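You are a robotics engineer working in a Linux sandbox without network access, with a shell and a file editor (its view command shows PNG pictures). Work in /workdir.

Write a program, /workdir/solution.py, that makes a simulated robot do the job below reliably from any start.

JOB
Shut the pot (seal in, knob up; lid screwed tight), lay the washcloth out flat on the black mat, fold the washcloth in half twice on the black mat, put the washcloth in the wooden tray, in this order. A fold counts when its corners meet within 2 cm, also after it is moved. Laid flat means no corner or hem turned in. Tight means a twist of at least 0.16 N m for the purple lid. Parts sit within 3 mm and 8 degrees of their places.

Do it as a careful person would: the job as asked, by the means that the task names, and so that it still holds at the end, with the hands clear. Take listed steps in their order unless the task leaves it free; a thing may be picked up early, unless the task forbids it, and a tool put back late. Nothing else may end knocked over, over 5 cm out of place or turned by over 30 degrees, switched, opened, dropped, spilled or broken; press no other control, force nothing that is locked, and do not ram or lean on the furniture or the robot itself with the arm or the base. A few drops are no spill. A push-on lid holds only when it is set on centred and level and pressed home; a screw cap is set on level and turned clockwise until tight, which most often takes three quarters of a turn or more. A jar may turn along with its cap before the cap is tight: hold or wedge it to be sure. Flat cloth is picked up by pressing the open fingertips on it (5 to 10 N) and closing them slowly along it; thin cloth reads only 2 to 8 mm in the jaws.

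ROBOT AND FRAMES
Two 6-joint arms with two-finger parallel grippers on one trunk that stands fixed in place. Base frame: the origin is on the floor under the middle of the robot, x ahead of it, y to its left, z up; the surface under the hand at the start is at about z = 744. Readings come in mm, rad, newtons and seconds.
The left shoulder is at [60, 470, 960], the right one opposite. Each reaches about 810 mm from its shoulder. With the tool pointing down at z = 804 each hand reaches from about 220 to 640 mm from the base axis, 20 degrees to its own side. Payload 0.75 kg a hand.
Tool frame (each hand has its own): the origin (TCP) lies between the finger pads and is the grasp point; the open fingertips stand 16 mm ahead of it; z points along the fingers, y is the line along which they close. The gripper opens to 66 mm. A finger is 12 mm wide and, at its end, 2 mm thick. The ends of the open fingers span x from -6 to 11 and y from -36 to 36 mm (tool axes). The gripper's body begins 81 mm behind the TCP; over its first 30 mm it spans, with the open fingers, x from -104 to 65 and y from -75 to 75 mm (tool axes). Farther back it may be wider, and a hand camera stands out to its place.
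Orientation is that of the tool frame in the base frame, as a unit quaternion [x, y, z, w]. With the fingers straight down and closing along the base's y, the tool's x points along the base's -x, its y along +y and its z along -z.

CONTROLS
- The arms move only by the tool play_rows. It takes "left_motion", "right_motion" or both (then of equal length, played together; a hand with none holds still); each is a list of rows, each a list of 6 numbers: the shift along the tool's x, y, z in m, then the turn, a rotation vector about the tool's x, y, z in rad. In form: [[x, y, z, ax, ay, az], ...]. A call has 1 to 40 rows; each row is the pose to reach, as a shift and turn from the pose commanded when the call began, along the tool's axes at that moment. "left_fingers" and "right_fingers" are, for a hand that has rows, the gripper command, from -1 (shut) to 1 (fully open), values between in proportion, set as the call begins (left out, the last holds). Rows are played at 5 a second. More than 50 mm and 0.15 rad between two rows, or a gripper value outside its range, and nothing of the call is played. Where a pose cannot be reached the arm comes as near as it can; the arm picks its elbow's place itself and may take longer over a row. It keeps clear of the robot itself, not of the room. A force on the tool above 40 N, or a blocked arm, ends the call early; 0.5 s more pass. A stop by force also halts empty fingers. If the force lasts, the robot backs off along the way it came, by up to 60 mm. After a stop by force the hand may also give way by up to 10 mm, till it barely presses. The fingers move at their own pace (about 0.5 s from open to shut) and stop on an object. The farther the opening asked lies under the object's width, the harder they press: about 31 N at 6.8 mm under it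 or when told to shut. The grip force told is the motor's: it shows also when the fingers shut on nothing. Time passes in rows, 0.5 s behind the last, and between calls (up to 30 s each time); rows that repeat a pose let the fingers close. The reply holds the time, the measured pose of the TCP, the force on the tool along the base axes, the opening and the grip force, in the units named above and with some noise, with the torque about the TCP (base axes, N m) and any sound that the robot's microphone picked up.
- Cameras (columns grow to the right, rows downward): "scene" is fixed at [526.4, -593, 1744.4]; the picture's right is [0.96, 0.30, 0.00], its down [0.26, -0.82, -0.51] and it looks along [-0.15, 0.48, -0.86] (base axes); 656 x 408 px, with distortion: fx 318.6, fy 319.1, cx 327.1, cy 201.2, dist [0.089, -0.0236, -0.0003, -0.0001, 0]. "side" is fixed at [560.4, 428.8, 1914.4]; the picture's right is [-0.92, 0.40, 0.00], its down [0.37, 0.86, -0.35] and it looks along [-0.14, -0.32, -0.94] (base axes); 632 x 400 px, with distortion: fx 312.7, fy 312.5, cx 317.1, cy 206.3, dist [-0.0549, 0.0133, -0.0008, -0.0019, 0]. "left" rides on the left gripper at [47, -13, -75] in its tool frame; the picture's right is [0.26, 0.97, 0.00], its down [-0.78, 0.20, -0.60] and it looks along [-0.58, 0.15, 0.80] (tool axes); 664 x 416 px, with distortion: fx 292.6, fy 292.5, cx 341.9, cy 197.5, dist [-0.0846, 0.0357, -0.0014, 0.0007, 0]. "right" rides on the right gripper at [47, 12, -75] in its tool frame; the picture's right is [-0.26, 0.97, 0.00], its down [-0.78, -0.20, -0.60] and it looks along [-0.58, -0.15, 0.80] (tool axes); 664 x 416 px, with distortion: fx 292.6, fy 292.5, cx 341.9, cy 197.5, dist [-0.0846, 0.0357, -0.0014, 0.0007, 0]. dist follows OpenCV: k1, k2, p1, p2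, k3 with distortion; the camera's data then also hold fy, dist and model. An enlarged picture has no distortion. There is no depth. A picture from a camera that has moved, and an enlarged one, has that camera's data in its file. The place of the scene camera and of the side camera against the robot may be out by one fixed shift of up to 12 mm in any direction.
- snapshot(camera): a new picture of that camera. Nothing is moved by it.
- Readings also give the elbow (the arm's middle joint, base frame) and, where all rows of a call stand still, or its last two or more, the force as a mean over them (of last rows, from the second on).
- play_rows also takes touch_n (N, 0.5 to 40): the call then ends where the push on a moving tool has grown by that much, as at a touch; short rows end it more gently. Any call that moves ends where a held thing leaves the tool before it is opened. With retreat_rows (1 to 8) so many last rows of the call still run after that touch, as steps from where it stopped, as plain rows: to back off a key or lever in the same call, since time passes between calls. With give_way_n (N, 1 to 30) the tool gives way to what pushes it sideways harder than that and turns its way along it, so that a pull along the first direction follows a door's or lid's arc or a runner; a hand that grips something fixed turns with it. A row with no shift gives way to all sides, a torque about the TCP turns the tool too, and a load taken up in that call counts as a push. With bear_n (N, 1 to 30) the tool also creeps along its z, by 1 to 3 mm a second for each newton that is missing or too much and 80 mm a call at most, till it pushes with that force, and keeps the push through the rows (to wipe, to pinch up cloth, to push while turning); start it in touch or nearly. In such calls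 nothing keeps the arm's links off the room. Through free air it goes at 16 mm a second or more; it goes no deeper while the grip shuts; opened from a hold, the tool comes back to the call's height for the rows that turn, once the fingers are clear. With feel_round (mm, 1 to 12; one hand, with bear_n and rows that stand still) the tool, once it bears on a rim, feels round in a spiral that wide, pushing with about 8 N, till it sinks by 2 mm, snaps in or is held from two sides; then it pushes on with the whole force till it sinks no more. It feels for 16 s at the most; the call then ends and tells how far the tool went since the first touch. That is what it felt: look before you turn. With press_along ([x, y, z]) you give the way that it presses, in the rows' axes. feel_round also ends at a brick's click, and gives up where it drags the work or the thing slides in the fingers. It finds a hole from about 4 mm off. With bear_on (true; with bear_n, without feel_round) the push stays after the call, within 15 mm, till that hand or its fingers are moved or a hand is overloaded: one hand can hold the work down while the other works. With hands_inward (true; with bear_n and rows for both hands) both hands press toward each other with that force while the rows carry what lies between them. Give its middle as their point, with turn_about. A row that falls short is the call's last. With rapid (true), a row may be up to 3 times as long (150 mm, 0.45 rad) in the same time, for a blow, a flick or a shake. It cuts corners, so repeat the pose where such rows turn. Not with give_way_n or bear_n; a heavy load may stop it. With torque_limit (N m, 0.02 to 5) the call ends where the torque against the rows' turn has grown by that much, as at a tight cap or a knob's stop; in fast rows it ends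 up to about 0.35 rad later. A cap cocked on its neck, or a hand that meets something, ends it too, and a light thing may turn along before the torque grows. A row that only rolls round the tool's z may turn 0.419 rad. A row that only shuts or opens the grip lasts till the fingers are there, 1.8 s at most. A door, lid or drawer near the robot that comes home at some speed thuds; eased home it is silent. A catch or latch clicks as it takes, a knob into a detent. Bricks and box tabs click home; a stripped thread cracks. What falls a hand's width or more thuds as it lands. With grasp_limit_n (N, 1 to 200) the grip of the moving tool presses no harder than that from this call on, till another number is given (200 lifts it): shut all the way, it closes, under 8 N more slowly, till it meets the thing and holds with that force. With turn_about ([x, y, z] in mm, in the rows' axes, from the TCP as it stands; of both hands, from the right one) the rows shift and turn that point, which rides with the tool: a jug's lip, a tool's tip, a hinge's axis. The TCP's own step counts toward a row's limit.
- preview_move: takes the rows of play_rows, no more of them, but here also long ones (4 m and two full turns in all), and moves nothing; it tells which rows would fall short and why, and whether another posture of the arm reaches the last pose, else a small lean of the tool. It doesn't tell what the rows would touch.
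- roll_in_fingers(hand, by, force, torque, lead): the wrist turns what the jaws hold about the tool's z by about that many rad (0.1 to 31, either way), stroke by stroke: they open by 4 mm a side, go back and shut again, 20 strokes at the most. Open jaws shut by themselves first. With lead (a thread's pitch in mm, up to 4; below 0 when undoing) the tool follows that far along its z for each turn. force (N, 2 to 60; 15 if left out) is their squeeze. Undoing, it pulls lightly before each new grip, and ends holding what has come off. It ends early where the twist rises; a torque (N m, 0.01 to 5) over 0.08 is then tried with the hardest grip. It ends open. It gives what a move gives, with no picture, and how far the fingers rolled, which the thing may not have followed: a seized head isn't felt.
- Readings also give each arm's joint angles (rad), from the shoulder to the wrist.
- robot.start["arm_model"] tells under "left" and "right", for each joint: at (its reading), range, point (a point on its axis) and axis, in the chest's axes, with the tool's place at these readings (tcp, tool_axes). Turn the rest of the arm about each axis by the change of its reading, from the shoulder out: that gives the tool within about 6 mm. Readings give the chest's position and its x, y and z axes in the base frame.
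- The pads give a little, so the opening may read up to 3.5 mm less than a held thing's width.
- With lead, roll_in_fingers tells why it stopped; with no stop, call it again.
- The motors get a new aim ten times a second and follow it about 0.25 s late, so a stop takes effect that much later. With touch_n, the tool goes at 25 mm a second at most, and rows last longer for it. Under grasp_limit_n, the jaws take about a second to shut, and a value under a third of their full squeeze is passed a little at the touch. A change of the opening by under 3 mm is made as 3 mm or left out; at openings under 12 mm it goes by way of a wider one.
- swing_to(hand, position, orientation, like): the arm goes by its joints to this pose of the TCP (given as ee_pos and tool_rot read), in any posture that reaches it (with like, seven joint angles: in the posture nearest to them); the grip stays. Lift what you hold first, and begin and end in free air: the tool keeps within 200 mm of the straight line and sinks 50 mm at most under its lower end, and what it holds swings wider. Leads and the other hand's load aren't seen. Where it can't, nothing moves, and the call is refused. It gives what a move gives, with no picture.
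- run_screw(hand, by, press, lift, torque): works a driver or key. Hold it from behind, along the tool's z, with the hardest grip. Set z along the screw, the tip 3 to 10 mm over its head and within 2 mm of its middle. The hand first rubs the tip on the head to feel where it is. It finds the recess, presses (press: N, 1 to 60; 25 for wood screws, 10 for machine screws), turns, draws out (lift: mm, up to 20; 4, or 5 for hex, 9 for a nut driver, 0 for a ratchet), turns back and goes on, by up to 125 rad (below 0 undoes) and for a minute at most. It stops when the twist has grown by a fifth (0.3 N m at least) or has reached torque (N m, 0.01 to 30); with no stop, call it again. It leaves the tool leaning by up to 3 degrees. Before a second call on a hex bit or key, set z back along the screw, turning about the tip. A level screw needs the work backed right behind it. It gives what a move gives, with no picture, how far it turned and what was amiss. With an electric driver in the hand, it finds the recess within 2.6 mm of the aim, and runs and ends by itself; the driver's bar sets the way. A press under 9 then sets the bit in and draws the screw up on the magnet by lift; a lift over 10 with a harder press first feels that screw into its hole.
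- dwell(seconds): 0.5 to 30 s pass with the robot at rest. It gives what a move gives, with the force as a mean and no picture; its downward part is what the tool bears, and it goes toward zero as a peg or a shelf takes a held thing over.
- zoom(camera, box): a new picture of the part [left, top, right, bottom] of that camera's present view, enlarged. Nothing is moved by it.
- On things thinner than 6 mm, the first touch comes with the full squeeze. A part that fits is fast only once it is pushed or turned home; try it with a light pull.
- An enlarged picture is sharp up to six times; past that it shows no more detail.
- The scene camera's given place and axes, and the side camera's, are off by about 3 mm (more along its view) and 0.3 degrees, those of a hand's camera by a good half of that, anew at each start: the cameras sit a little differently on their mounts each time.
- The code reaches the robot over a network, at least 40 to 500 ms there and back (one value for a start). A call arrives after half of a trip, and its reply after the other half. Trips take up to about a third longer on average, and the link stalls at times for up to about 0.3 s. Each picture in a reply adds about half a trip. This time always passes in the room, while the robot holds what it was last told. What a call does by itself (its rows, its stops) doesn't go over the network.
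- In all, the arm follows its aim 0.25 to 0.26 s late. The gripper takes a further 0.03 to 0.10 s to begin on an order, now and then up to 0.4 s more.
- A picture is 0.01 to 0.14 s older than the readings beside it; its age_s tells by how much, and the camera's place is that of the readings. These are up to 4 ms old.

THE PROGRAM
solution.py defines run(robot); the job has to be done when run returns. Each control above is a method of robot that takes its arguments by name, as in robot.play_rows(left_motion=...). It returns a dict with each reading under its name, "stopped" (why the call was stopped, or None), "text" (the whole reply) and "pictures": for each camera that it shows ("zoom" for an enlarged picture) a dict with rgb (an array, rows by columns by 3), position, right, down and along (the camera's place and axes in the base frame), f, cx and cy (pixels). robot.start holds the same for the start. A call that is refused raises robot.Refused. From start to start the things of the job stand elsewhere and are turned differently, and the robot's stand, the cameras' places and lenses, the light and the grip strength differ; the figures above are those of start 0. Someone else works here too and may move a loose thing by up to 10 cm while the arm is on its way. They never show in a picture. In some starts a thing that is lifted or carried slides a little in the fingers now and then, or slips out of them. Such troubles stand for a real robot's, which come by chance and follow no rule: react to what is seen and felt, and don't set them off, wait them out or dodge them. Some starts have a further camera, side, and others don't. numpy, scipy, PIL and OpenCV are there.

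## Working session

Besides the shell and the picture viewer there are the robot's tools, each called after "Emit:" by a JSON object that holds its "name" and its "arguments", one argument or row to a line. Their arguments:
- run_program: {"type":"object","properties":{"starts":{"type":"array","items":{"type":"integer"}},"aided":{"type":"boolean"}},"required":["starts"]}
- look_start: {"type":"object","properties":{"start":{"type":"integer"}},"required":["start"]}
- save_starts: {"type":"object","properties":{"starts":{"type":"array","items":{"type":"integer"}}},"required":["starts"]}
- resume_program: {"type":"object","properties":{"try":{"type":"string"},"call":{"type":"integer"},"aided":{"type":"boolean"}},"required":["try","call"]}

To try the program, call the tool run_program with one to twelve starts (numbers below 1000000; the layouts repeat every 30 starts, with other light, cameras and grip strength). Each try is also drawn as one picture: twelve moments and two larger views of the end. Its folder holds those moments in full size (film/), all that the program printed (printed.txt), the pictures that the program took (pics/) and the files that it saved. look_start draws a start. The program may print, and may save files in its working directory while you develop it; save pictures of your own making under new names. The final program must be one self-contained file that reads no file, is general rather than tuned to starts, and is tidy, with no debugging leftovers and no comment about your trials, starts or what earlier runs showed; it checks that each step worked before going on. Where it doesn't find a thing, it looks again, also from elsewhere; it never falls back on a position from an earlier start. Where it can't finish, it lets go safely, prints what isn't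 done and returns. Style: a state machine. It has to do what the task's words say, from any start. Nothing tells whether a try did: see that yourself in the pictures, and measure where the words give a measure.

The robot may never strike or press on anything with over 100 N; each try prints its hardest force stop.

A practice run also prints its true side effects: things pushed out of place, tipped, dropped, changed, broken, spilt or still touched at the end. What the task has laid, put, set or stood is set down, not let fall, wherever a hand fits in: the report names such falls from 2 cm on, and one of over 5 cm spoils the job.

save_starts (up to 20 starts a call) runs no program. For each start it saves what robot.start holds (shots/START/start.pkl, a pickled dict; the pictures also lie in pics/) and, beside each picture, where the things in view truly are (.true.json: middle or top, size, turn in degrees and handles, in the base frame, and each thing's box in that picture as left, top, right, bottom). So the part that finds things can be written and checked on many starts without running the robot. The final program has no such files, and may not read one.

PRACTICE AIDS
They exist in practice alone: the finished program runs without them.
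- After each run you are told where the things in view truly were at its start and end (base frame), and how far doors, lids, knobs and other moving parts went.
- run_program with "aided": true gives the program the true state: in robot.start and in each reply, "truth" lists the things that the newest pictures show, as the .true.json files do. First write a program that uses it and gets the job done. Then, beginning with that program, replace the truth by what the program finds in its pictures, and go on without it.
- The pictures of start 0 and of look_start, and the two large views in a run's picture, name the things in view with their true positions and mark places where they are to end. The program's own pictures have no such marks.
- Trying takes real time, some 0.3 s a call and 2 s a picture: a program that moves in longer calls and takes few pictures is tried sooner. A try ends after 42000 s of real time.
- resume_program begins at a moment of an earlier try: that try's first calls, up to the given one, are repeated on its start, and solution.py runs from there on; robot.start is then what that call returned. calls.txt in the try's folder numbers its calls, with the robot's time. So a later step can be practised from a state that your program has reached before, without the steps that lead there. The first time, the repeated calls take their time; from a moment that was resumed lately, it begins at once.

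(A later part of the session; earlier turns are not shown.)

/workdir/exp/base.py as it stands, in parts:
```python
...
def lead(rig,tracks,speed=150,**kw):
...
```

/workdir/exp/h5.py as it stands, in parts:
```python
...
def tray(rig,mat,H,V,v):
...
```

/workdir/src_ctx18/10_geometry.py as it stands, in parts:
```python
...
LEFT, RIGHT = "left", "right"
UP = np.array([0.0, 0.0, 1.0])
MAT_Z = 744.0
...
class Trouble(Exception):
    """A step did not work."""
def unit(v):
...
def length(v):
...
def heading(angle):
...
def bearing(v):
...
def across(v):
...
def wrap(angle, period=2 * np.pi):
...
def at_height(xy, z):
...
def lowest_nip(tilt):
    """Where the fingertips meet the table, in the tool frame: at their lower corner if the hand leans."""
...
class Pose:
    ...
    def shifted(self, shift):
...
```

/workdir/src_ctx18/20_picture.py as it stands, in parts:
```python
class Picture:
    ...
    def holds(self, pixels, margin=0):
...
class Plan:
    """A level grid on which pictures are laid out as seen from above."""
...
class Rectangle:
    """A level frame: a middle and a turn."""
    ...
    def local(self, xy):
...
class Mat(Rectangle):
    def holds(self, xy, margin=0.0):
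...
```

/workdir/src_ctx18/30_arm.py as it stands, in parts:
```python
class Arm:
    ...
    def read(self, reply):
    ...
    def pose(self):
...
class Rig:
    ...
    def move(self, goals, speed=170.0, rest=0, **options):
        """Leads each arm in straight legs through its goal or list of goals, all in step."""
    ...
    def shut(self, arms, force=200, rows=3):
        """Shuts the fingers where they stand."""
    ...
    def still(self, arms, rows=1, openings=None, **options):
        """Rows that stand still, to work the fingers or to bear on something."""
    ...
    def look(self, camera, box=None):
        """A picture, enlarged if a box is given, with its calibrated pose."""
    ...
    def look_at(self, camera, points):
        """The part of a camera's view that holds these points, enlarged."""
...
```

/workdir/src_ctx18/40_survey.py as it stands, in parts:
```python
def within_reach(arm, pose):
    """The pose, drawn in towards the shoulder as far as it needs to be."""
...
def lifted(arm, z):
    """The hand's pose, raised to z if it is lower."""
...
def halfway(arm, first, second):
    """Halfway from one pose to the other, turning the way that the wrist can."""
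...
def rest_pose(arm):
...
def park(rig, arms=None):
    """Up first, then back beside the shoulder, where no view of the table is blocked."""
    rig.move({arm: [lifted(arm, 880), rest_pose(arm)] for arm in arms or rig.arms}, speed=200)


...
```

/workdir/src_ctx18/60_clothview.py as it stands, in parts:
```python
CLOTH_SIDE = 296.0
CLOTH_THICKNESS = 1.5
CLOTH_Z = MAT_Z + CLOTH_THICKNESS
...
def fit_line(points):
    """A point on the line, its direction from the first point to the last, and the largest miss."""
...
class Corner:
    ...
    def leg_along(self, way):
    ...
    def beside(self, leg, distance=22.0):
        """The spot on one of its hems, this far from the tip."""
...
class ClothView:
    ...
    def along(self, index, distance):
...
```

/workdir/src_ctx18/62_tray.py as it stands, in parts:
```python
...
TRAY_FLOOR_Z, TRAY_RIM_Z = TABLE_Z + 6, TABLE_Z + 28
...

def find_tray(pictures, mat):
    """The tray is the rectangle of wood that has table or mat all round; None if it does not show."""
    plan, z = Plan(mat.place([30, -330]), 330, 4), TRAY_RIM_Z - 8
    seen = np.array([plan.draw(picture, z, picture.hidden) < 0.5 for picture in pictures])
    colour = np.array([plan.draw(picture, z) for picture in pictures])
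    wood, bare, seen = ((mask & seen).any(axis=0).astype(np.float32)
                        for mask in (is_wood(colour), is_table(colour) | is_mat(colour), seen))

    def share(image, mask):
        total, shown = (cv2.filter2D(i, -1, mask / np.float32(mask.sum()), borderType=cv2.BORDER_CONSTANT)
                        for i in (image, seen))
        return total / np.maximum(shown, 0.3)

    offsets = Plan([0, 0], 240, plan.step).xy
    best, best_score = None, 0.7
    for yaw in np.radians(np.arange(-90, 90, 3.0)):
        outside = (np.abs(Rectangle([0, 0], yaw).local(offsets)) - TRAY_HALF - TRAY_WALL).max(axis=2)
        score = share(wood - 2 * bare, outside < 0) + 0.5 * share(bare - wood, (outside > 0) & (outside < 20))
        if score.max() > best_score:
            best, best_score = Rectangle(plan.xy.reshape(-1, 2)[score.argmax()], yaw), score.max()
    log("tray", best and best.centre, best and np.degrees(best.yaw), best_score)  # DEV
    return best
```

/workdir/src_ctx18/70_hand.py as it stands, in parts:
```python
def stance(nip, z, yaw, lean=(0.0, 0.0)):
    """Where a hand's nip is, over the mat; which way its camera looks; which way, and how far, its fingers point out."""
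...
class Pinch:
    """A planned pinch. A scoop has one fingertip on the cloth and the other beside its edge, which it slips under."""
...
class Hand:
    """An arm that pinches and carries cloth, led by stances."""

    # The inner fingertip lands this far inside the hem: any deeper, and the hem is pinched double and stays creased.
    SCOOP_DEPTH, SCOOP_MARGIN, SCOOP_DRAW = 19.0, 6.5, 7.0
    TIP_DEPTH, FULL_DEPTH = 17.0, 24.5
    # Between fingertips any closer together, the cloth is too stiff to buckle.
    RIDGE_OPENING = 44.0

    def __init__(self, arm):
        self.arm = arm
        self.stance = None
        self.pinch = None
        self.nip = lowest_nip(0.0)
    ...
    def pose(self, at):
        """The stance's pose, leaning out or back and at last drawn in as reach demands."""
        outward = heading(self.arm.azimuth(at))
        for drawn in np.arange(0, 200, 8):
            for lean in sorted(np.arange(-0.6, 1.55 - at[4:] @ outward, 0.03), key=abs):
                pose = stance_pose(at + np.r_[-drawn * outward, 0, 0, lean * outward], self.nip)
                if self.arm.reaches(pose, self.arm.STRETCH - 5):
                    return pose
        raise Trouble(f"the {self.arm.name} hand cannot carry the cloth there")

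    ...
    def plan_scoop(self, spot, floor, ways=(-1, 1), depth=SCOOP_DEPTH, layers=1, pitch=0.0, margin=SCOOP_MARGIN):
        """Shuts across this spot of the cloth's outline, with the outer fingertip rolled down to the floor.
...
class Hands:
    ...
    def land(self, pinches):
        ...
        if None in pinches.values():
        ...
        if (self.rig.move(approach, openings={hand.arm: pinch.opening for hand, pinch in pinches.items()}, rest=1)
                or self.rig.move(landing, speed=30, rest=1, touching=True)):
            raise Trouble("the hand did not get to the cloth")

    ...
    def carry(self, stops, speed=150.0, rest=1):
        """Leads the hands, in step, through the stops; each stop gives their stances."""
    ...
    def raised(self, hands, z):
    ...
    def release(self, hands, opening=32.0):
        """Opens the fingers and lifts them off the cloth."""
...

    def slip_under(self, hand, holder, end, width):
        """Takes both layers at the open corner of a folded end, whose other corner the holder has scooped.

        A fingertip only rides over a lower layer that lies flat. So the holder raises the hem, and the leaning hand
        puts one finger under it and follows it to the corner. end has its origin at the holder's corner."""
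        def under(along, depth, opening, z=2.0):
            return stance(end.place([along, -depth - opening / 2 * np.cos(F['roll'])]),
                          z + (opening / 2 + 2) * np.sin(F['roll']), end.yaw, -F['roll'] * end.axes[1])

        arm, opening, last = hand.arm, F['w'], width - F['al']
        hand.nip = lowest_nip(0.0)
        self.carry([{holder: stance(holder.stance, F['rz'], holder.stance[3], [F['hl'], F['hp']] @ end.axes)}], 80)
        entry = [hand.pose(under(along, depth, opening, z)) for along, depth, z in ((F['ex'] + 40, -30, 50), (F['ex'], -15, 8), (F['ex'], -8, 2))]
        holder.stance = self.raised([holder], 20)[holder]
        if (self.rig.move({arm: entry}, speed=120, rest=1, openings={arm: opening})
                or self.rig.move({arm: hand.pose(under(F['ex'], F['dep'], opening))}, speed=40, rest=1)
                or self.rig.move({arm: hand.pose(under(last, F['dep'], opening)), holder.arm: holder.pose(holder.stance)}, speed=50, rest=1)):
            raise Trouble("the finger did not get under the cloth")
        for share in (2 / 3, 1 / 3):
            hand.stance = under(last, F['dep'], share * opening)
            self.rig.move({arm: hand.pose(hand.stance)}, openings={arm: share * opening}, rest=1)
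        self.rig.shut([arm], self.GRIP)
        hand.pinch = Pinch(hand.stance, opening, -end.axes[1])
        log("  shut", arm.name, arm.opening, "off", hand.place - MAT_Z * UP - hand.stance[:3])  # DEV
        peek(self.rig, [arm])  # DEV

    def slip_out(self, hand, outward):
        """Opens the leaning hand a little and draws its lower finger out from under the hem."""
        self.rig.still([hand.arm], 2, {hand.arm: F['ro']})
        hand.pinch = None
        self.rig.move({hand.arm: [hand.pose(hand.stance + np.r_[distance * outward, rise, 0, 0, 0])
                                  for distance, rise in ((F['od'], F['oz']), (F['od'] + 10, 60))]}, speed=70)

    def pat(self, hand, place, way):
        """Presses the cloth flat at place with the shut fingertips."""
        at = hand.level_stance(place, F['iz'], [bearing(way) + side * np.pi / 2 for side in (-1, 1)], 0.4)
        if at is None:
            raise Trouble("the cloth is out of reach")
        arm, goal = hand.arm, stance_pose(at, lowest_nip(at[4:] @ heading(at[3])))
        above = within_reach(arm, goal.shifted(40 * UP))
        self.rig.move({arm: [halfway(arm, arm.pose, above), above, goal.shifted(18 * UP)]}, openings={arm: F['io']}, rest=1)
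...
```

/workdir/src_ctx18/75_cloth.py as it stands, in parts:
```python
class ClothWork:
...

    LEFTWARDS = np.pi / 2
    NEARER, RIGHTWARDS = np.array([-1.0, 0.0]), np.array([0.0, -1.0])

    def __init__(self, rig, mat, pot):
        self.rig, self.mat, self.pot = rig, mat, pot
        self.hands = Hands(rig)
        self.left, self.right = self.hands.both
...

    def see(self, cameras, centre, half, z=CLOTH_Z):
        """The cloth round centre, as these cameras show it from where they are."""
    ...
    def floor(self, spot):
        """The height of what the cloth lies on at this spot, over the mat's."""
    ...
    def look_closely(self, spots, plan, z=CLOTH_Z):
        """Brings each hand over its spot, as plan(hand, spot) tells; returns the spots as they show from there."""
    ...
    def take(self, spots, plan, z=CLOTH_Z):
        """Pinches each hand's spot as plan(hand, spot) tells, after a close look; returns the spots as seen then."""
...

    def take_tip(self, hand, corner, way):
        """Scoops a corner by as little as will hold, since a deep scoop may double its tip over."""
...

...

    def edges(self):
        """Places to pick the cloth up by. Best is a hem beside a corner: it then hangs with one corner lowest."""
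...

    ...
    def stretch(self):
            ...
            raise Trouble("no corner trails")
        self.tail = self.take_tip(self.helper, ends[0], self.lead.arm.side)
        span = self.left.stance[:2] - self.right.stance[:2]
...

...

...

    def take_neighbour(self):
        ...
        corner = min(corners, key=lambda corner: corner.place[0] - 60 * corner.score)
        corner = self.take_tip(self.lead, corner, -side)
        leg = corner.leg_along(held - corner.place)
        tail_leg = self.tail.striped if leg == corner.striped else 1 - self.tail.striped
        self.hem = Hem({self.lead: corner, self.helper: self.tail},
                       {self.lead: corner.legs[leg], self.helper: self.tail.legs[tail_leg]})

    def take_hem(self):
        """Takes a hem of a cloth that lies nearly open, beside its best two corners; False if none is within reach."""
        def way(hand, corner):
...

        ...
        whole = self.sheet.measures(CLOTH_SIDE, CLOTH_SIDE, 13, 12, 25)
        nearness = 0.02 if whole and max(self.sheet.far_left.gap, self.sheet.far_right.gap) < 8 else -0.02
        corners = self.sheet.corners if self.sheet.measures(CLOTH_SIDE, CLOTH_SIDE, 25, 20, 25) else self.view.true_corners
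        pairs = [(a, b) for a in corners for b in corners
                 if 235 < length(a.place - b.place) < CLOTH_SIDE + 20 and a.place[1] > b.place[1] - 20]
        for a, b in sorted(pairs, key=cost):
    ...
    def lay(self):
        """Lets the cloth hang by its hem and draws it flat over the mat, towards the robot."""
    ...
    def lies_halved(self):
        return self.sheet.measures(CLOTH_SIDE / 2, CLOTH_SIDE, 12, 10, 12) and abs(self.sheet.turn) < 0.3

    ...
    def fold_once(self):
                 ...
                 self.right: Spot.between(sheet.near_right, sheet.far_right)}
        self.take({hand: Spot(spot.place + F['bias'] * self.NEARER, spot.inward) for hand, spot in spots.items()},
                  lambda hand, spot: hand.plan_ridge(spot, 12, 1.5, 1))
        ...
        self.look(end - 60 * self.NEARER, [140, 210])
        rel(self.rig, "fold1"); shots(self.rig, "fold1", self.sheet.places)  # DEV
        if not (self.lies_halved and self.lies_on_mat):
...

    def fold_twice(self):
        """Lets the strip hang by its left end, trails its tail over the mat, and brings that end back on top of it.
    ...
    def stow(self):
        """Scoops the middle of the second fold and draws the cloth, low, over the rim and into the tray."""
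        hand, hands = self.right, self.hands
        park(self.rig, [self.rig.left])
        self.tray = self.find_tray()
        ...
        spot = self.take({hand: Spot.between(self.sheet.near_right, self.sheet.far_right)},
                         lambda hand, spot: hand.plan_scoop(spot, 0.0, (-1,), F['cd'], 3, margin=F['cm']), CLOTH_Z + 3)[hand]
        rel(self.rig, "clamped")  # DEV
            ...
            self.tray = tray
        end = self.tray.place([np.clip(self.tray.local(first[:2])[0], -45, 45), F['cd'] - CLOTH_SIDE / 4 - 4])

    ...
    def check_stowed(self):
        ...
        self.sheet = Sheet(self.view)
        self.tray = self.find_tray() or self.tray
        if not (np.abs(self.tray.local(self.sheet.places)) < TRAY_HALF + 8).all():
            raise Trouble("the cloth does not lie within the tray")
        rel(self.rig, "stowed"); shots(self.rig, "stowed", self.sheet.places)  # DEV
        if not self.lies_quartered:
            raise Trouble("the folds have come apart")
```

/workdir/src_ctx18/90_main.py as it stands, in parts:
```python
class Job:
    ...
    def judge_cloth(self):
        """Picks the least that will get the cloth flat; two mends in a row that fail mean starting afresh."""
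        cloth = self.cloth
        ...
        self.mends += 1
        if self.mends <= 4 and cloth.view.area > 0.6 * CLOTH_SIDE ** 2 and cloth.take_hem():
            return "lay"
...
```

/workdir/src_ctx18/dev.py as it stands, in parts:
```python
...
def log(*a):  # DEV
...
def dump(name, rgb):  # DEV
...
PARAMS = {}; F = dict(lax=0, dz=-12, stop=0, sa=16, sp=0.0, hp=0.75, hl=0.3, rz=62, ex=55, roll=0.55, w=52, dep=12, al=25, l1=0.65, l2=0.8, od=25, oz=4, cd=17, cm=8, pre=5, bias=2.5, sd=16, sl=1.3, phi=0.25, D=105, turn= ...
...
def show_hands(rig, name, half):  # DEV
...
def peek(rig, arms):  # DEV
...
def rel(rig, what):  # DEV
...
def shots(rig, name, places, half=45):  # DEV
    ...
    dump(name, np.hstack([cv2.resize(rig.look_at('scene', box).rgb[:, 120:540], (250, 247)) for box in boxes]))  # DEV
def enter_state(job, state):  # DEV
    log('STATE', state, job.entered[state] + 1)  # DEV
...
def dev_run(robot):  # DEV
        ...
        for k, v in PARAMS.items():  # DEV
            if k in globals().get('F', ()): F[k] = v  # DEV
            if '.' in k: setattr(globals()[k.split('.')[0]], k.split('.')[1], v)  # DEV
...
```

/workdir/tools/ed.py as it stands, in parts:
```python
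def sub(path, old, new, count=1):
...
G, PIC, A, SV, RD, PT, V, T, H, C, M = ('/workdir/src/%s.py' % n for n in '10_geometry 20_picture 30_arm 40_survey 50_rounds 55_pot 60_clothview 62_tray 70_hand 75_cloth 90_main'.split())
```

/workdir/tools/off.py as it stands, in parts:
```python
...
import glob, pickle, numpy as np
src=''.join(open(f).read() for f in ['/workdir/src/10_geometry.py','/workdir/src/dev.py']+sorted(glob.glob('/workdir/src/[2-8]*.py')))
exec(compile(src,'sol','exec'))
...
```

View /workdir/viz/a.png

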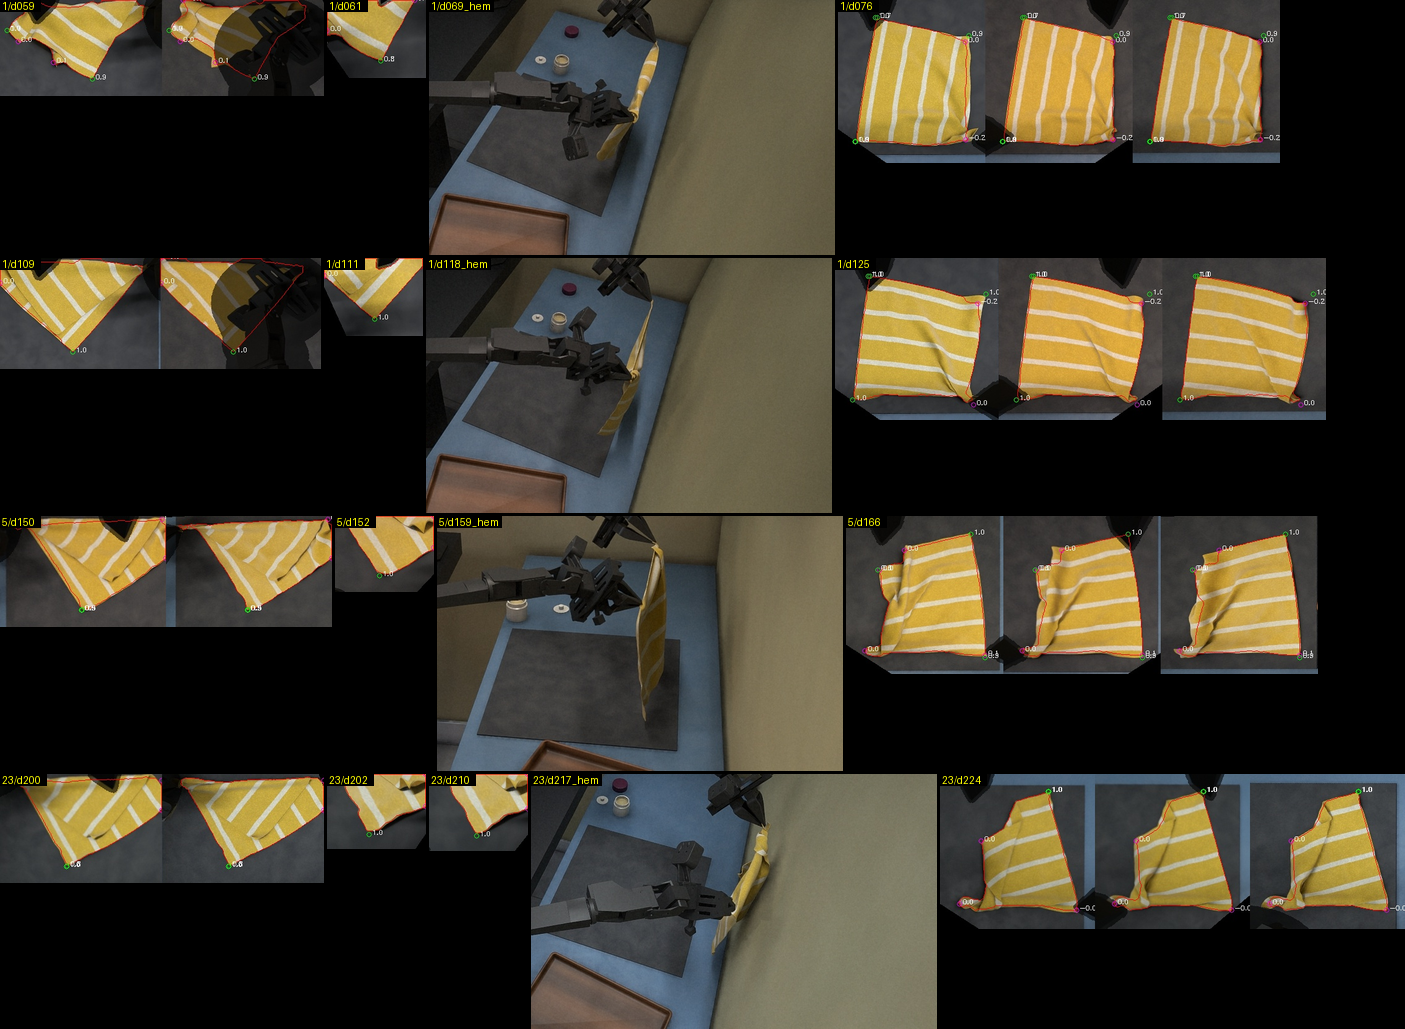

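```bash
cd /workdir && cat tools/ed.py && cat > /tmp/e.py <<'E'
from ed import *
# ---- hand
sub(H,'''        """The stance's pose, leaning out or back and at last drawn in as reach demands."""
        outward = heading(self.arm.azimuth(at))
''','''        """The stance's pose, turned back, leaning out or back and at last drawn in as reach demands."""
        azimuth = self.arm.azimuth(at)
        at, outward = np.r_[at[:3], np.clip(at[3], azimuth - 2.65, azimuth + 2.65), at[4:]], heading(azimuth)
''')
sub(H,'''self.rig.move(landing, speed=30, rest=1, touching=True)):''','''self.rig.move(landing, speed=30, rest=1, touching=True, touch_n=30)):''')
s=open(H).read()
a=s.index('    def slip_under(')
s=s[:a]+'''    def slip_under(self, hand, holder, end, width):
        """Takes both layers at the open corner of a folded end, whose other corner the holder has scooped.

        A fingertip only rides over a lower layer that lies flat. So the holder raises the hem, and the leaning hand
        puts one finger under it and follows it to the corner. end has its origin at the holder's corner."""
        arm, roll, wide, entry, last = hand.arm, 0.55, 52.0, 55.0, width - 25

        def under(along, depth=12.0, z=2.0, opening=wide):
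            """The lower fingertip is this deep under the hem."""
            return stance(end.place([along, -depth - opening / 2 * np.cos(roll)]),
                          z + (opening / 2 + 2) * np.sin(roll), end.yaw, -roll * end.axes[1])

        hand.nip = lowest_nip(0.0)
        self.carry([{holder: stance(holder.stance, 62, holder.stance[3], [0.3, 0.75] @ end.axes)}], 80)
        holder.stance = self.raised([holder], 20)[holder]
        way_in = [hand.pose(at) for at in (under(entry + 40, -30, 50), under(entry, -15, 8), under(entry, -8))]
        if (self.rig.move({arm: way_in}, speed=120, rest=1, openings={arm: wide})
                or self.rig.move({arm: hand.pose(under(entry))}, speed=40, rest=1)
                or self.rig.move({arm: hand.pose(under(last)), holder.arm: holder.pose(holder.stance)}, speed=50, rest=1)):
            raise Trouble("the finger did not get under the cloth")
        for opening in (wide * 2 / 3, wide / 3):
            hand.stance = under(last, opening=opening)
            self.rig.move({arm: hand.pose(hand.stance)}, openings={arm: opening}, rest=1)
        self.rig.shut([arm], self.GRIP)
        hand.pinch = Pinch(hand.stance, wide, -end.axes[1])
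        log("  shut", arm.name, arm.opening, "off", hand.place - MAT_Z * UP - hand.stance[:3])  # DEV
        peek(self.rig, [arm])  # DEV

    def slip_out(self, hand, outward):
        """Opens the leaning hand a little and draws its lower finger out from under the hem."""
        self.rig.still([hand.arm], 2, {hand.arm: 14})
        hand.pinch = None
        self.rig.move({hand.arm: [hand.pose(hand.stance + np.r_[distance * outward, rise, 0, 0, 0])
                                  for distance, rise in ((25, 4), (35, 60))]}, speed=70)

    def set_down(self, mat):
        """Brings whatever is still held over the mat, lowers it there and lets go."""
        empty = [hand for hand in self.both if hand.pinch is not None and not hand.holds]
        if empty:
            self.release(empty)
            park(self.rig, [hand.arm for hand in empty])
        hands = [hand for hand in self.both if hand.holds]
        if any(hand.place[2] > MAT_Z + 45 for hand in hands):
            middle = np.mean([hand.place[:2] for hand in hands], axis=0)
            shift = mat.place(np.clip(mat.local(middle), [-90, -110], [0, 110])) - middle
            paths = {}
            for hand in hands:
                arm, place = hand.arm, hand.place - MAT_Z * UP
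                yaw = arm.azimuth(place) + arm.roll(arm.pose)
                paths[arm] = [hand.pose(stance(place[:2] + shift, z, yaw)) for z in (max(place[2], 45), 25)]
            self.rig.move(paths, speed=120)
        if hands:
            self.release(hands)


'''
open(H,'w').write(s)
sub(SV,'''    rig.move({arm: [lifted(arm, 880), rest_pose(arm)] for arm in arms or rig.arms}, speed=200)''',
'''    rig.move({arm: [lifted(arm, 880), halfway(arm, lifted(arm, 880), rest_pose(arm)), rest_pose(arm)]
              for arm in arms or rig.arms}, speed=200)''')
# ---- cloth
s=open(C).read()
a=s.index('    def take_tip('); b=s.index('    def edges(')
s=s[:a]+'''    def take_corner(self, hand, corner, way, legs):
        """Scoops a corner across the first of these hems that lies straight, since a scooped tip may stay turned in."""
        def plan(hand, corner):
            for spot in [corner.beside(leg) for leg in legs if corner.hems[leg] > 30] + [corner.tip]:
                depth = Hand.SCOOP_DEPTH + 3 * self.misses
                pinch = hand.plan_scoop(spot, self.floor(spot), (way,), depth)
                if pinch is not None:
                    return pinch
            return None

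        return self.take({hand: corner}, plan)[hand]

'''+s[b:]
a=s.index('    def fold_twice('); b=s.index('    def find_tray(')
s=s[:a]+'''    def take_end(self):
        """Takes the strip's left end by both corners; returns where its open corner lay."""
        far, near, z = self.left, self.right, CLOTH_Z + CLOTH_THICKNESS

        def plan(hand, corner):
            if hand is far:
                return hand.plan_scoop(corner.beside(corner.leg_along(self.NEARER)), 0.0, (1,))
            spot = corner.beside(corner.leg_along(self.RIGHTWARDS), 16 + 6 * self.misses)
            return hand.plan_scoop(spot, 0.0, (1,), 16 + 2 * self.misses, 1.3)

        open_corner = self.look_closely({far: self.sheet.far_left}, plan, z)[far].place
        self.rig.move({far.arm: within_reach(far.arm, far.arm.pose.shifted(np.array([35, 45, 20])))})
        closed_corner = self.take({near: self.sheet.near_left}, plan, z)[near].place
        span = open_corner - closed_corner
        self.hands.slip_under(far, near, Rectangle(closed_corner, bearing(span)), length(span))
        return Rectangle(open_corner, bearing(span))

    def fold_twice(self):
        """Lets the strip hang by its left end, trails its tail over the mat, and brings that end back on top of it.

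        The strip is turned a little on the way, so that the new fold comes to face the tray."""
        hands, far, near = self.hands, self.left, self.right
        rel(self.rig, "start")  # DEV
        start = self.take_end()
        rel(self.rig, "pinched")  # DEV
        first = {hand: hand.stance for hand in hands.both}

        def at(end, back, z, lean=0.45, out=0.0):
            """The held end, this far back from where end has its open corner."""
            rises = {far: 0.0, near: np.interp(z, [13, 60, 160], [5, 0, -12])}
            leans = {far: np.array([0.0, -lean]), near: np.array([0.3, 0.45])}
            return {hand: stance(end.place(start.local(held[:2]) + [out, -back]), z + rises[hand],
                                 held[3] + end.yaw - start.yaw, leans[hand] @ end.axes) for hand, held in first.items()}

        folded = Rectangle(np.maximum(self.mat.centre - 105, [400, -20]), 0.25)
        tail = Rectangle(folded.place([CLOTH_SIDE / 4, CLOTH_SIDE / 4]), folded.yaw)
        hands.carry([at(start, 30, 130), at(tail, -105, 305)], 130, rest=5)
        rel(self.rig, "hang"); show_hands(self.rig, "hang", 130)  # DEV
        hands.carry([at(tail, -95, 272), at(tail, -25, 228), at(tail, 150, 160)], 110, rest=2)
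        hands.carry([at(tail, 130, 138), at(tail, 85, 108, out=10)], 100, rest=2)
        rel(self.rig, "tail")  # DEV
        tail = self.find_tail(tail)
        hands.carry([at(tail, 75, 98, out=18)], 80, rest=2)
        dump('own', np.hstack([self.rig.look(n).rgb for n in (LEFT, RIGHT)]))  # DEV
        tail = self.find_tail(tail)
        tail = Rectangle(tail.place(self.OVERLAP), tail.yaw)
        hands.carry([at(tail, 45, 62), at(tail, 15, 28, 0.65), at(tail, 0, 13, 0.8)], 80, rest=2)
        rel(self.rig, "placed")  # DEV
        hands.release([near], 20)
        hands.slip_out(far, tail.axes[1])
        self.look(tail.place([-CLOTH_SIDE / 4, -CLOTH_SIDE / 4]), 150)
        rel(self.rig, "fold2"); corner_shots(self, (LEFT, RIGHT), CLOTH_Z + 4)  # DEV
        if PARAMS.get('lax'): log("  neat", self.lies_quartered, self.lies_on_mat); return  # DEV
        if not (self.lies_quartered and self.lies_on_mat):
            raise Trouble("the second fold is not neat")

    def find_tail(self, tail):
        """The open corner of the strip's tail, midway between the tips of its two layers.

        The left hand sees it from under the end that it holds."""
        view = self.see([LEFT], tail.place([-15, -15]), 110, CLOTH_Z + CLOTH_THICKNESS)
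        corners = [corner for corner in view.corners
                   if length(corner.place - tail.centre) < 75 and corner.inward @ unit(-tail.axes.sum(axis=0)) > 0.75]
        if not corners:
            log("TAIL not seen")  # DEV
            return tail
        rough = max(corners, key=lambda corner: corner.place @ tail.axes.sum(axis=0))
        hem, edge = (fit_line(view.along(rough.index, way * np.arange(18, reach, 2)))[1] for way, reach in ((1, 44), (-1, 70)))
        yaw = tail.yaw + np.clip(wrap(bearing(across(edge) - 0.5 * hem) - tail.yaw), -0.15, 0.15)
        near = view.along(rough.index, np.arange(-36, 37, 2))
        outer, inner = (near[np.argmax(near @ heading(yaw + slant))] for slant in (0.3, np.pi / 2 - 0.3))
        log("TAIL off plan", tail.local((outer + inner) / 2), "turn", np.degrees(wrap(np.array([bearing(across(edge)), bearing(-hem)]) - tail.yaw)), "notch", inner - outer, "at", (outer + inner) / 2)  # DEV
        return Rectangle((outer + inner) / 2, yaw)

'''+s[b:]
open(C,'w').write(s)
sub(C,'''np.array([0.0, -1.0])

''','''np.array([0.0, -1.0])
    # The upper half is laid a little beyond the lower: that lifts the fold, so that a finger gets under it.
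    OVERLAP = np.array([9.0, -1.0])

''')
sub(C,'''self.tail = self.take_tip(self.helper, ends[0], self.lead.arm.side)''','''self.tail = self.take_corner(self.helper, ends[0], self.lead.arm.side, np.argsort(ends[0].hems)[::-1])''')
sub(C,'''        corner = self.take_tip(self.lead, corner, -side)
        leg = corner.leg_along(held - corner.place)
''','''        leg = corner.leg_along(held - corner.place)
        corner = self.take_corner(self.lead, corner, -side, [leg])
''')
sub(C,'''    def take_hem(self):
        """Takes a hem of a cloth that lies nearly open, beside its best two corners; False if none is within reach."""''','''    def take_hem(self, turn_over):
        """Takes a hem of a cloth that lies nearly open, beside its best two corners; False if none is within reach."""''')
sub(C,'''        nearness = 0.02 if whole and max(self.sheet.far_left.gap, self.sheet.far_right.gap) < 8 else -0.02''','''        far_hem_fine = whole and max(self.sheet.far_left.gap, self.sheet.far_right.gap) < 8
        nearness = 0.02 if far_hem_fine and not turn_over else -0.02''')
sub(C,'a.place[1] > b.place[1] - 20]','a.place[1] > b.place[1] - 80]')
sub(C,"CLOTH_SIDE, 12, 10, 12) and","CLOTH_SIDE, 18, 10, 12) and")
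sub(C,"F['bias']","2.5")
sub(C,"(-1,), F['cd'], 3, margin=F['cm'])","(-1,), depth, 3, margin=8)")
sub(C,"F['cd'] - CLOTH_SIDE / 4 - 4","depth - CLOTH_SIDE / 4 - 4")
sub(C,"        hand, hands = self.right, self.hands\n","        hand, hands, depth = self.right, self.hands, 17.0\n")
sub(C,"F['sz']","12"); sub(C,"F['so']","24")
sub(C,'''        self.tray = self.find_tray() or self.tray
''','''        rel(self.rig, "stowed"); corner_shots(self, (RIGHT,), TRAY_FLOOR_Z + 6)  # DEV
        self.tray = self.find_tray() or self.tray
''')
sub(C,'''        rel(self.rig, "stowed"); shots(self.rig, "stowed", self.sheet.places)  # DEV
''','')
sub(C,'''; shots(self.rig, "fold1", self.sheet.places)''','')
sub(H,'''    TIP_DEPTH, FULL_DEPTH = 17.0, 24.5''','''    FULL_DEPTH = 24.5''')
sub(M,"if self.mends <= 4 and cloth.view.area > 0.6 * CLOTH_SIDE ** 2 and cloth.take_hem():","if self.mends <= 3 and cloth.view.area > 0.5 * CLOTH_SIDE ** 2 and cloth.take_hem(turn_over=self.mends == 2):")
sub(M,"two mends in a row that fail","three mends in a row that fail")
D='/workdir/src/dev.py'
s=open(D).read()
import re
s=re.sub(r"F = dict\(lax.*?\)  # DEV","F = dict()  # DEV",s)
s=s.replace("def enter_state(",'''def corner_shots(cloth, cameras, z):  # DEV
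    rig = cloth.rig; c = cloth.sheet.far_left; box = at_height(Plan(c.place + 45 * c.inward, 70, 10).xy.reshape(-1, 2), z)  # DEV
    ps = [rig.look_at(camera, box) for camera in cameras]; log('CORNER', [p.number for p in ps], c.place, z)  # DEV
def enter_state(''')
open(D,'w').write(s)
E
PYTHONPATH=tools python3 /tmp/e.py; grep -n "F\[" src/[1-9]*.py | cut -c1-120; cat src/55_pot.py
```

```text
def sub(path, old, new, count=1):
    s = open(path).read(); assert old in s, (path, old[:60]); open(path, 'w').write(s.replace(old, new, count))
def cut(path, start, end, new=''):
    s = open(path).read(); a = s.index(start); b = s.index(end, a) if end else len(s); open(path, 'w').write(s[:a] + new + s[b:])
G, PIC, A, SV, RD, PT, V, T, H, C, M = ('/workdir/src/%s.py' % n for n in '10_geometry 20_picture 30_arm 40_survey 50_rounds 55_pot 60_clothview 62_tray 70_hand 75_cloth 90_main'.split())
class PotWork:
    """Finds, carries and fits the pot's parts with the left hand."""

    TRAVEL_Z = TABLE_Z + 105
    # Where to look, from the mat's middle.
    SEARCH = ((-110, 330), (-110, 520), (-110, 140), (90, 330), (90, 520), (90, 140), (-200, 420), (-110, -40))
    # From the TCP to where the camera sees the pot past a held part.
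    ASIDE = np.array([28.0, 72.0, 0.0])
    KNOB_WIDTH, KNOB_HEIGHT, SEAL_DEPTH = 12.4, 12.0, 6.0
    LID_WIDTH, LID_DEPTH, THREAD_PITCH = 55.0, 5.0, 4.0
    SPREAD, TIGHT, HARD_PRESS = 38.0, 0.2, 32.5
    ROOM_TO_TURN = 105.0

    def __init__(self, rig, mat):
        self.rig, self.mat, self.arm = rig, mat, rig.left
        self.overviews = []
        self.pot = None
        self.taken_from = None

    def travel(self, pose, opening=None):
        """Up, across above everything on the table, and down to pose."""
        high = [end.shifted(max(0.0, self.TRAVEL_Z - end.tip[2]) * UP) for end in (self.arm.pose, pose)]
        return self.rig.move({self.arm: [high[0], halfway(self.arm, *high), high[1], pose]}, rest=2,
                             openings=None if opening is None else {self.arm: opening})

    def sightings(self, part):
        """Places where the part seems to stand: first in the pictures at hand, then in new ones."""
        plan, tried = Plan(self.mat.place([30, 280]), [300, 380], 2), []
        for source in self.overviews[::-1][:3] + [self.mat.place(place) for place in self.SEARCH]:
            if not isinstance(source, Picture):
                self.rig.move({self.arm: [lifted(self.arm, 860), watch_pose(self.arm, source, 400)]},
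                              speed=200, rest=2, openings={self.arm: FULL_OPENING})
                source = self.rig.look(self.arm.name)
                self.overviews.append(source)
            foot = part.spot(source, plan, tried)
            log("spot", part.name, foot)  # DEV
            if foot is not None:
                tried.append(foot)
                yield foot, source

    def grip_axes(self, part, foot, picture=None):
        """The hand's axes that keep it clear of the walls, and the fingers clear of what the picture shows."""
        around = np.array([[x, side * (part.radius + y), 0.0]
                           for x in (-12, 0, 12) for y in range(6, 46, 4) for side in (-1, 1)])
        for tilt in (0.0, -0.15, -0.3, -0.45):
            choices = []
            for change in np.arange(-2.4, 2.41, 0.1):
                yaw, cost = self.arm.azimuth(foot) + change, 0.3 * abs(change)
                if picture is not None:
                    colour = picture.sample(picture.project(foot + around @ tool_axes(yaw).T)[None])
                    cost += 4 * (~(is_table(colour) | (colour[..., 2] < -0.3) & ~is_purple(colour))).mean()
                if self.arm.reaches(Pose.with_tip(foot, tool_axes(yaw, tilt))):
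                    choices.append((cost, yaw))
            if choices:
                log("grip yaw", np.degrees(min(choices)[1]), "tilt", tilt, "cost", min(choices)[0])  # DEV
                return tool_axes(min(choices)[1], tilt)
        raise Trouble(f"the {part.name} is out of reach")

    def measure(self, part, foot, **options):
        self.close_up = self.rig.look_at(self.arm.name, part.box(foot, 14))
        return part.measure(self.close_up, foot, **options)

    def hover(self, part, known=None):
        """Brings the open hand over the part, trying a known place first; returns the part's exact place."""
        for foot, picture in chain([] if known is None else [(known, None)], self.sightings(part)):
            above = foot + (part.height + 30) * UP
            if length(self.arm.pose.tip - above) > 12 or self.arm.opening < FULL_OPENING - 5:
                self.travel(Pose.with_tip(above, self.grip_axes(part, foot, picture)), FULL_OPENING)
            foot = self.measure(part, at_height(foot, TABLE_Z), rise=2.0)
            if foot is not None:
                return foot
        raise Trouble(f"the {part.name} was not found")

    def grasp(self, foot, axes, clear_height, grip_height, width):
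        """Shuts the fingers on a round thing at grip_height over its foot; returns the foot in the tool frame."""
        arm, rig = self.arm, self.rig
        grip = Pose.with_tip(foot + grip_height * UP, axes)
        above = grip.shifted((clear_height - grip_height + 6) * UP)
        rig.move({arm: [halfway(arm, arm.pose, above.shifted(20 * UP)), above.shifted(20 * UP), above]},
                 speed=100, rest=2, openings={arm: width + 18})
        if rig.settle(arm, grip, 2.0, speed=50) or arm.pose.p[2] - grip.p[2] > 4:
            raise Trouble("the fingers came down on something")
        rig.shut([arm])
        log("   shut", arm.opening)  # DEV
        if abs(arm.opening + 1.5 - width) > 4:
            raise Trouble("the fingers did not close on the part")
        return arm.pose.R.T @ (foot - arm.pose.p)

    def pick(self, part, grip_height, width):
        held = self.grasp(self.hover(part), self.arm.pose.R, part.height, grip_height, width)
        self.taken_from = self.arm.pose
        return held

    def let_go(self, opening=FULL_OPENING):
        self.rig.ease([self.arm])
        self.rig.still([self.arm], 2, {self.arm: opening})
        self.rig.move({self.arm: self.arm.pose.shifted(42 * UP)}, speed=80, rest=1)
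        self.taken_from = None

    def put_back(self):
        """Sets a part that is still in the fingers down where it was taken."""
        if self.taken_from is not None and self.arm.opening > 6:
            self.travel(self.taken_from.shifted(25 * UP))
            self.rig.move({self.arm: self.taken_from}, speed=30, rest=1, touching=True)
        self.let_go(min(FULL_OPENING, self.arm.opening + 12))

    def bring(self, part, held):
        """Carries the held part to just over the pot; returns the pose in which its foot is level with the rim."""
        arm, rig = self.arm, self.rig
        start = arm.pose.R
        for change in sorted(np.arange(-2.4, 2.41, 0.1), key=abs):
            axes = turn((arm.azimuth(self.pot) + change - bearing(-start[:, 0])) * UP) @ start
            over = Pose(self.pot + (POT.height + 22) * UP - axes @ held, axes)
            aside = over.shifted(-at_height(axes @ self.ASIDE, 0.0))
            if arm.reaches(over.shifted(-40 * UP)) and arm.reaches(aside):
                break
        else:
            raise Trouble("the pot is out of reach")
        if self.travel(aside):
            raise Trouble(f"the {part.name} did not get to the pot")
        foot = self.measure(part, arm.pose.p + arm.pose.R @ held, reach=6.0, rise=6.0, held=True)
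        if foot is None:
            raise Trouble(f"the {part.name} does not sit in the fingers")
        log("held", held, arm.pose.R.T @ (foot - arm.pose.p))  # DEV
        held = arm.pose.R.T @ (foot - arm.pose.p)
        pot = self.measure(POT, self.pot)
        if pot is None:
            raise Trouble("the pot has moved")
        self.pot = pot
        level = Pose(pot + POT.height * UP - axes @ held, axes)
        rig.move({arm: [level.shifted(22 * UP), level.shifted(8 * UP)]}, speed=80, rest=2)
        if rig.settle(arm, level.shifted(3 * UP), speed=40):
            raise Trouble(f"the {part.name} did not get to the pot")
        return level

    def find_open_pot(self):
        """Looks into the pot; True if the seal is not in it."""
        self.pot = self.hover(POT, self.pot)
        return POT.coloured(self.close_up, self.pot, is_butter) > POT.coloured(self.close_up, self.pot, is_white)

    def insert_seal(self):
        level = self.bring(SEAL, self.pick(SEAL, 4.5, self.KNOB_WIDTH))
        seat = level.shifted(-self.SEAL_DEPTH * UP)
        self.rig.move({self.arm: seat}, speed=25, rest=1, touching=True)
        self.rig.press(self.arm, seat, 16)
        self.let_go(24)

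    def press_seal(self):
        """Presses on the knob with the shut fingers and so feels whether the seal is home."""
        arm, rig = self.arm, self.rig
        top = self.pot + (POT.height - self.SEAL_DEPTH + self.KNOB_HEIGHT) * UP
        touch = Pose(top - arm.pose.R @ lowest_nip(tilt_of(arm.pose.R)), arm.pose.R)
        rig.move({arm: touch.shifted(12 * UP)}, speed=80, rest=2, openings={arm: 0})
        rig.settle(arm, touch.shifted(6 * UP), 1.8, speed=40)
        rig.press(arm, touch, self.HARD_PRESS)
        rise = arm.pose.p[2] - touch.p[2]
        log("knob rise", rise)  # DEV
        self.let_go(0)
        if rise > 3.2:
            raise Trouble("the seal is not home")

    def make_room(self):
        """Shifts the pot from a wall that would keep the hand from turning."""
        shift = at_height(np.minimum(self.arm.walls - self.ROOM_TO_TURN - self.pot[:2], 0.0), 0.0)
        if length(shift) > 5:
            self.grasp(self.hover(POT, self.pot), self.arm.pose.R, POT.height + 8, 28.0, self.LID_WIDTH - 1)
            start = self.arm.pose
            self.rig.move({self.arm: [start.shifted(4 * UP), start.shifted(shift + 4 * UP), start.shifted(shift)]},
                          speed=50, rest=2)
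            self.let_go()
            self.pot = self.hover(POT, self.pot + shift)

    def set_lid_on(self):
        level = self.bring(LID, self.pick(LID, 6.0, self.LID_WIDTH))
        seat = level.shifted(-self.LID_DEPTH * UP)
        self.rig.move({self.arm: seat}, speed=25, rest=1, touching=True)
        self.rig.press(self.arm, seat, 10)
        log("lid rise", self.arm.pose.p[2] - seat.p[2])  # DEV
        if self.arm.pose.p[2] - seat.p[2] > 2.8:
            raise Trouble("the lid did not go over the neck")
        self.let_go()

    def free_rolls(self, tip):
        """The longest run of angles from the arm's own heading, clockwise, at which the hand has room."""
        runs = [[]]
        for change in np.arange(2.4, -2.41, -0.12):
            if self.arm.reaches(Pose.with_tip(tip, tool_axes(self.arm.azimuth(tip) + change))):
                runs[-1].append(change)
            else:
                runs.append([])
        if max(map(len, runs)) < 5:
            raise Trouble("there is no room to turn the lid")
        return max(runs, key=len)

    def turn_lid(self):
        """One clockwise stroke with the spread fingertips on the lid, pressing so that the pot stays.

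        Returns how far it turned and whether the lid came tight."""
        arm, rig = self.arm, self.rig
        self.pot = self.hover(CAPPED_POT, self.pot)
        top = self.pot + CAPPED_POT.height * UP
        rolls = self.free_rolls(top)
        touch = Pose.with_tip(top, tool_axes(arm.azimuth(top) + rolls[0]))
        above = touch.shifted(25 * UP)
        rig.move({arm: [halfway(arm, arm.pose, above), above]}, openings={arm: self.SPREAD})
        rig.settle(arm, touch.shifted(6 * UP), 1.5, speed=50)
        if rig.press(arm, touch, self.HARD_PRESS):
            raise Trouble("the fingertips did not come to bear on the lid")
        pushed, first = arm.aim, arm.roll(arm.pose)
        path = [Pose(pushed.p - self.THREAD_PITCH * angle / (2 * np.pi) * UP, pushed.R @ turn(angle * UP))
                for angle in rolls[0] - np.array(rolls[1:])]
        z0 = arm.pose.tip[2]  # DEV
        stopped = rig.play({arm: path}, touching=True, torque_limit=self.TIGHT)
        turned = first - arm.roll(arm.pose)
        log("stroke", np.degrees(turned), arm.force, arm.moment * 100, z0, arm.pose.tip - self.pot)  # DEV
        self.pot = at_height(arm.pose.tip, TABLE_Z)
        self.let_go(self.SPREAD)
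        return turned, "torque" in (stopped or "")
```

```bash
cd /workdir && sed -i 's/, touching=True, touch_n=30)):/, touching=True)):/' src/70_hand.py && sed -i "s/^            if k in globals().get('F', ()): F\[k\] = v  # DEV/            if k in F: F[k] = v  # DEV/" src/dev.py && ./mk 'peek=1,checkpoints=1,halt_time=760,halt_trouble=("stow",),lax=1' && python3 -m pyflakes solution.py 2>/dev/null | grep -v "DEV\|imported but" | head
```

```text
(no output)
```

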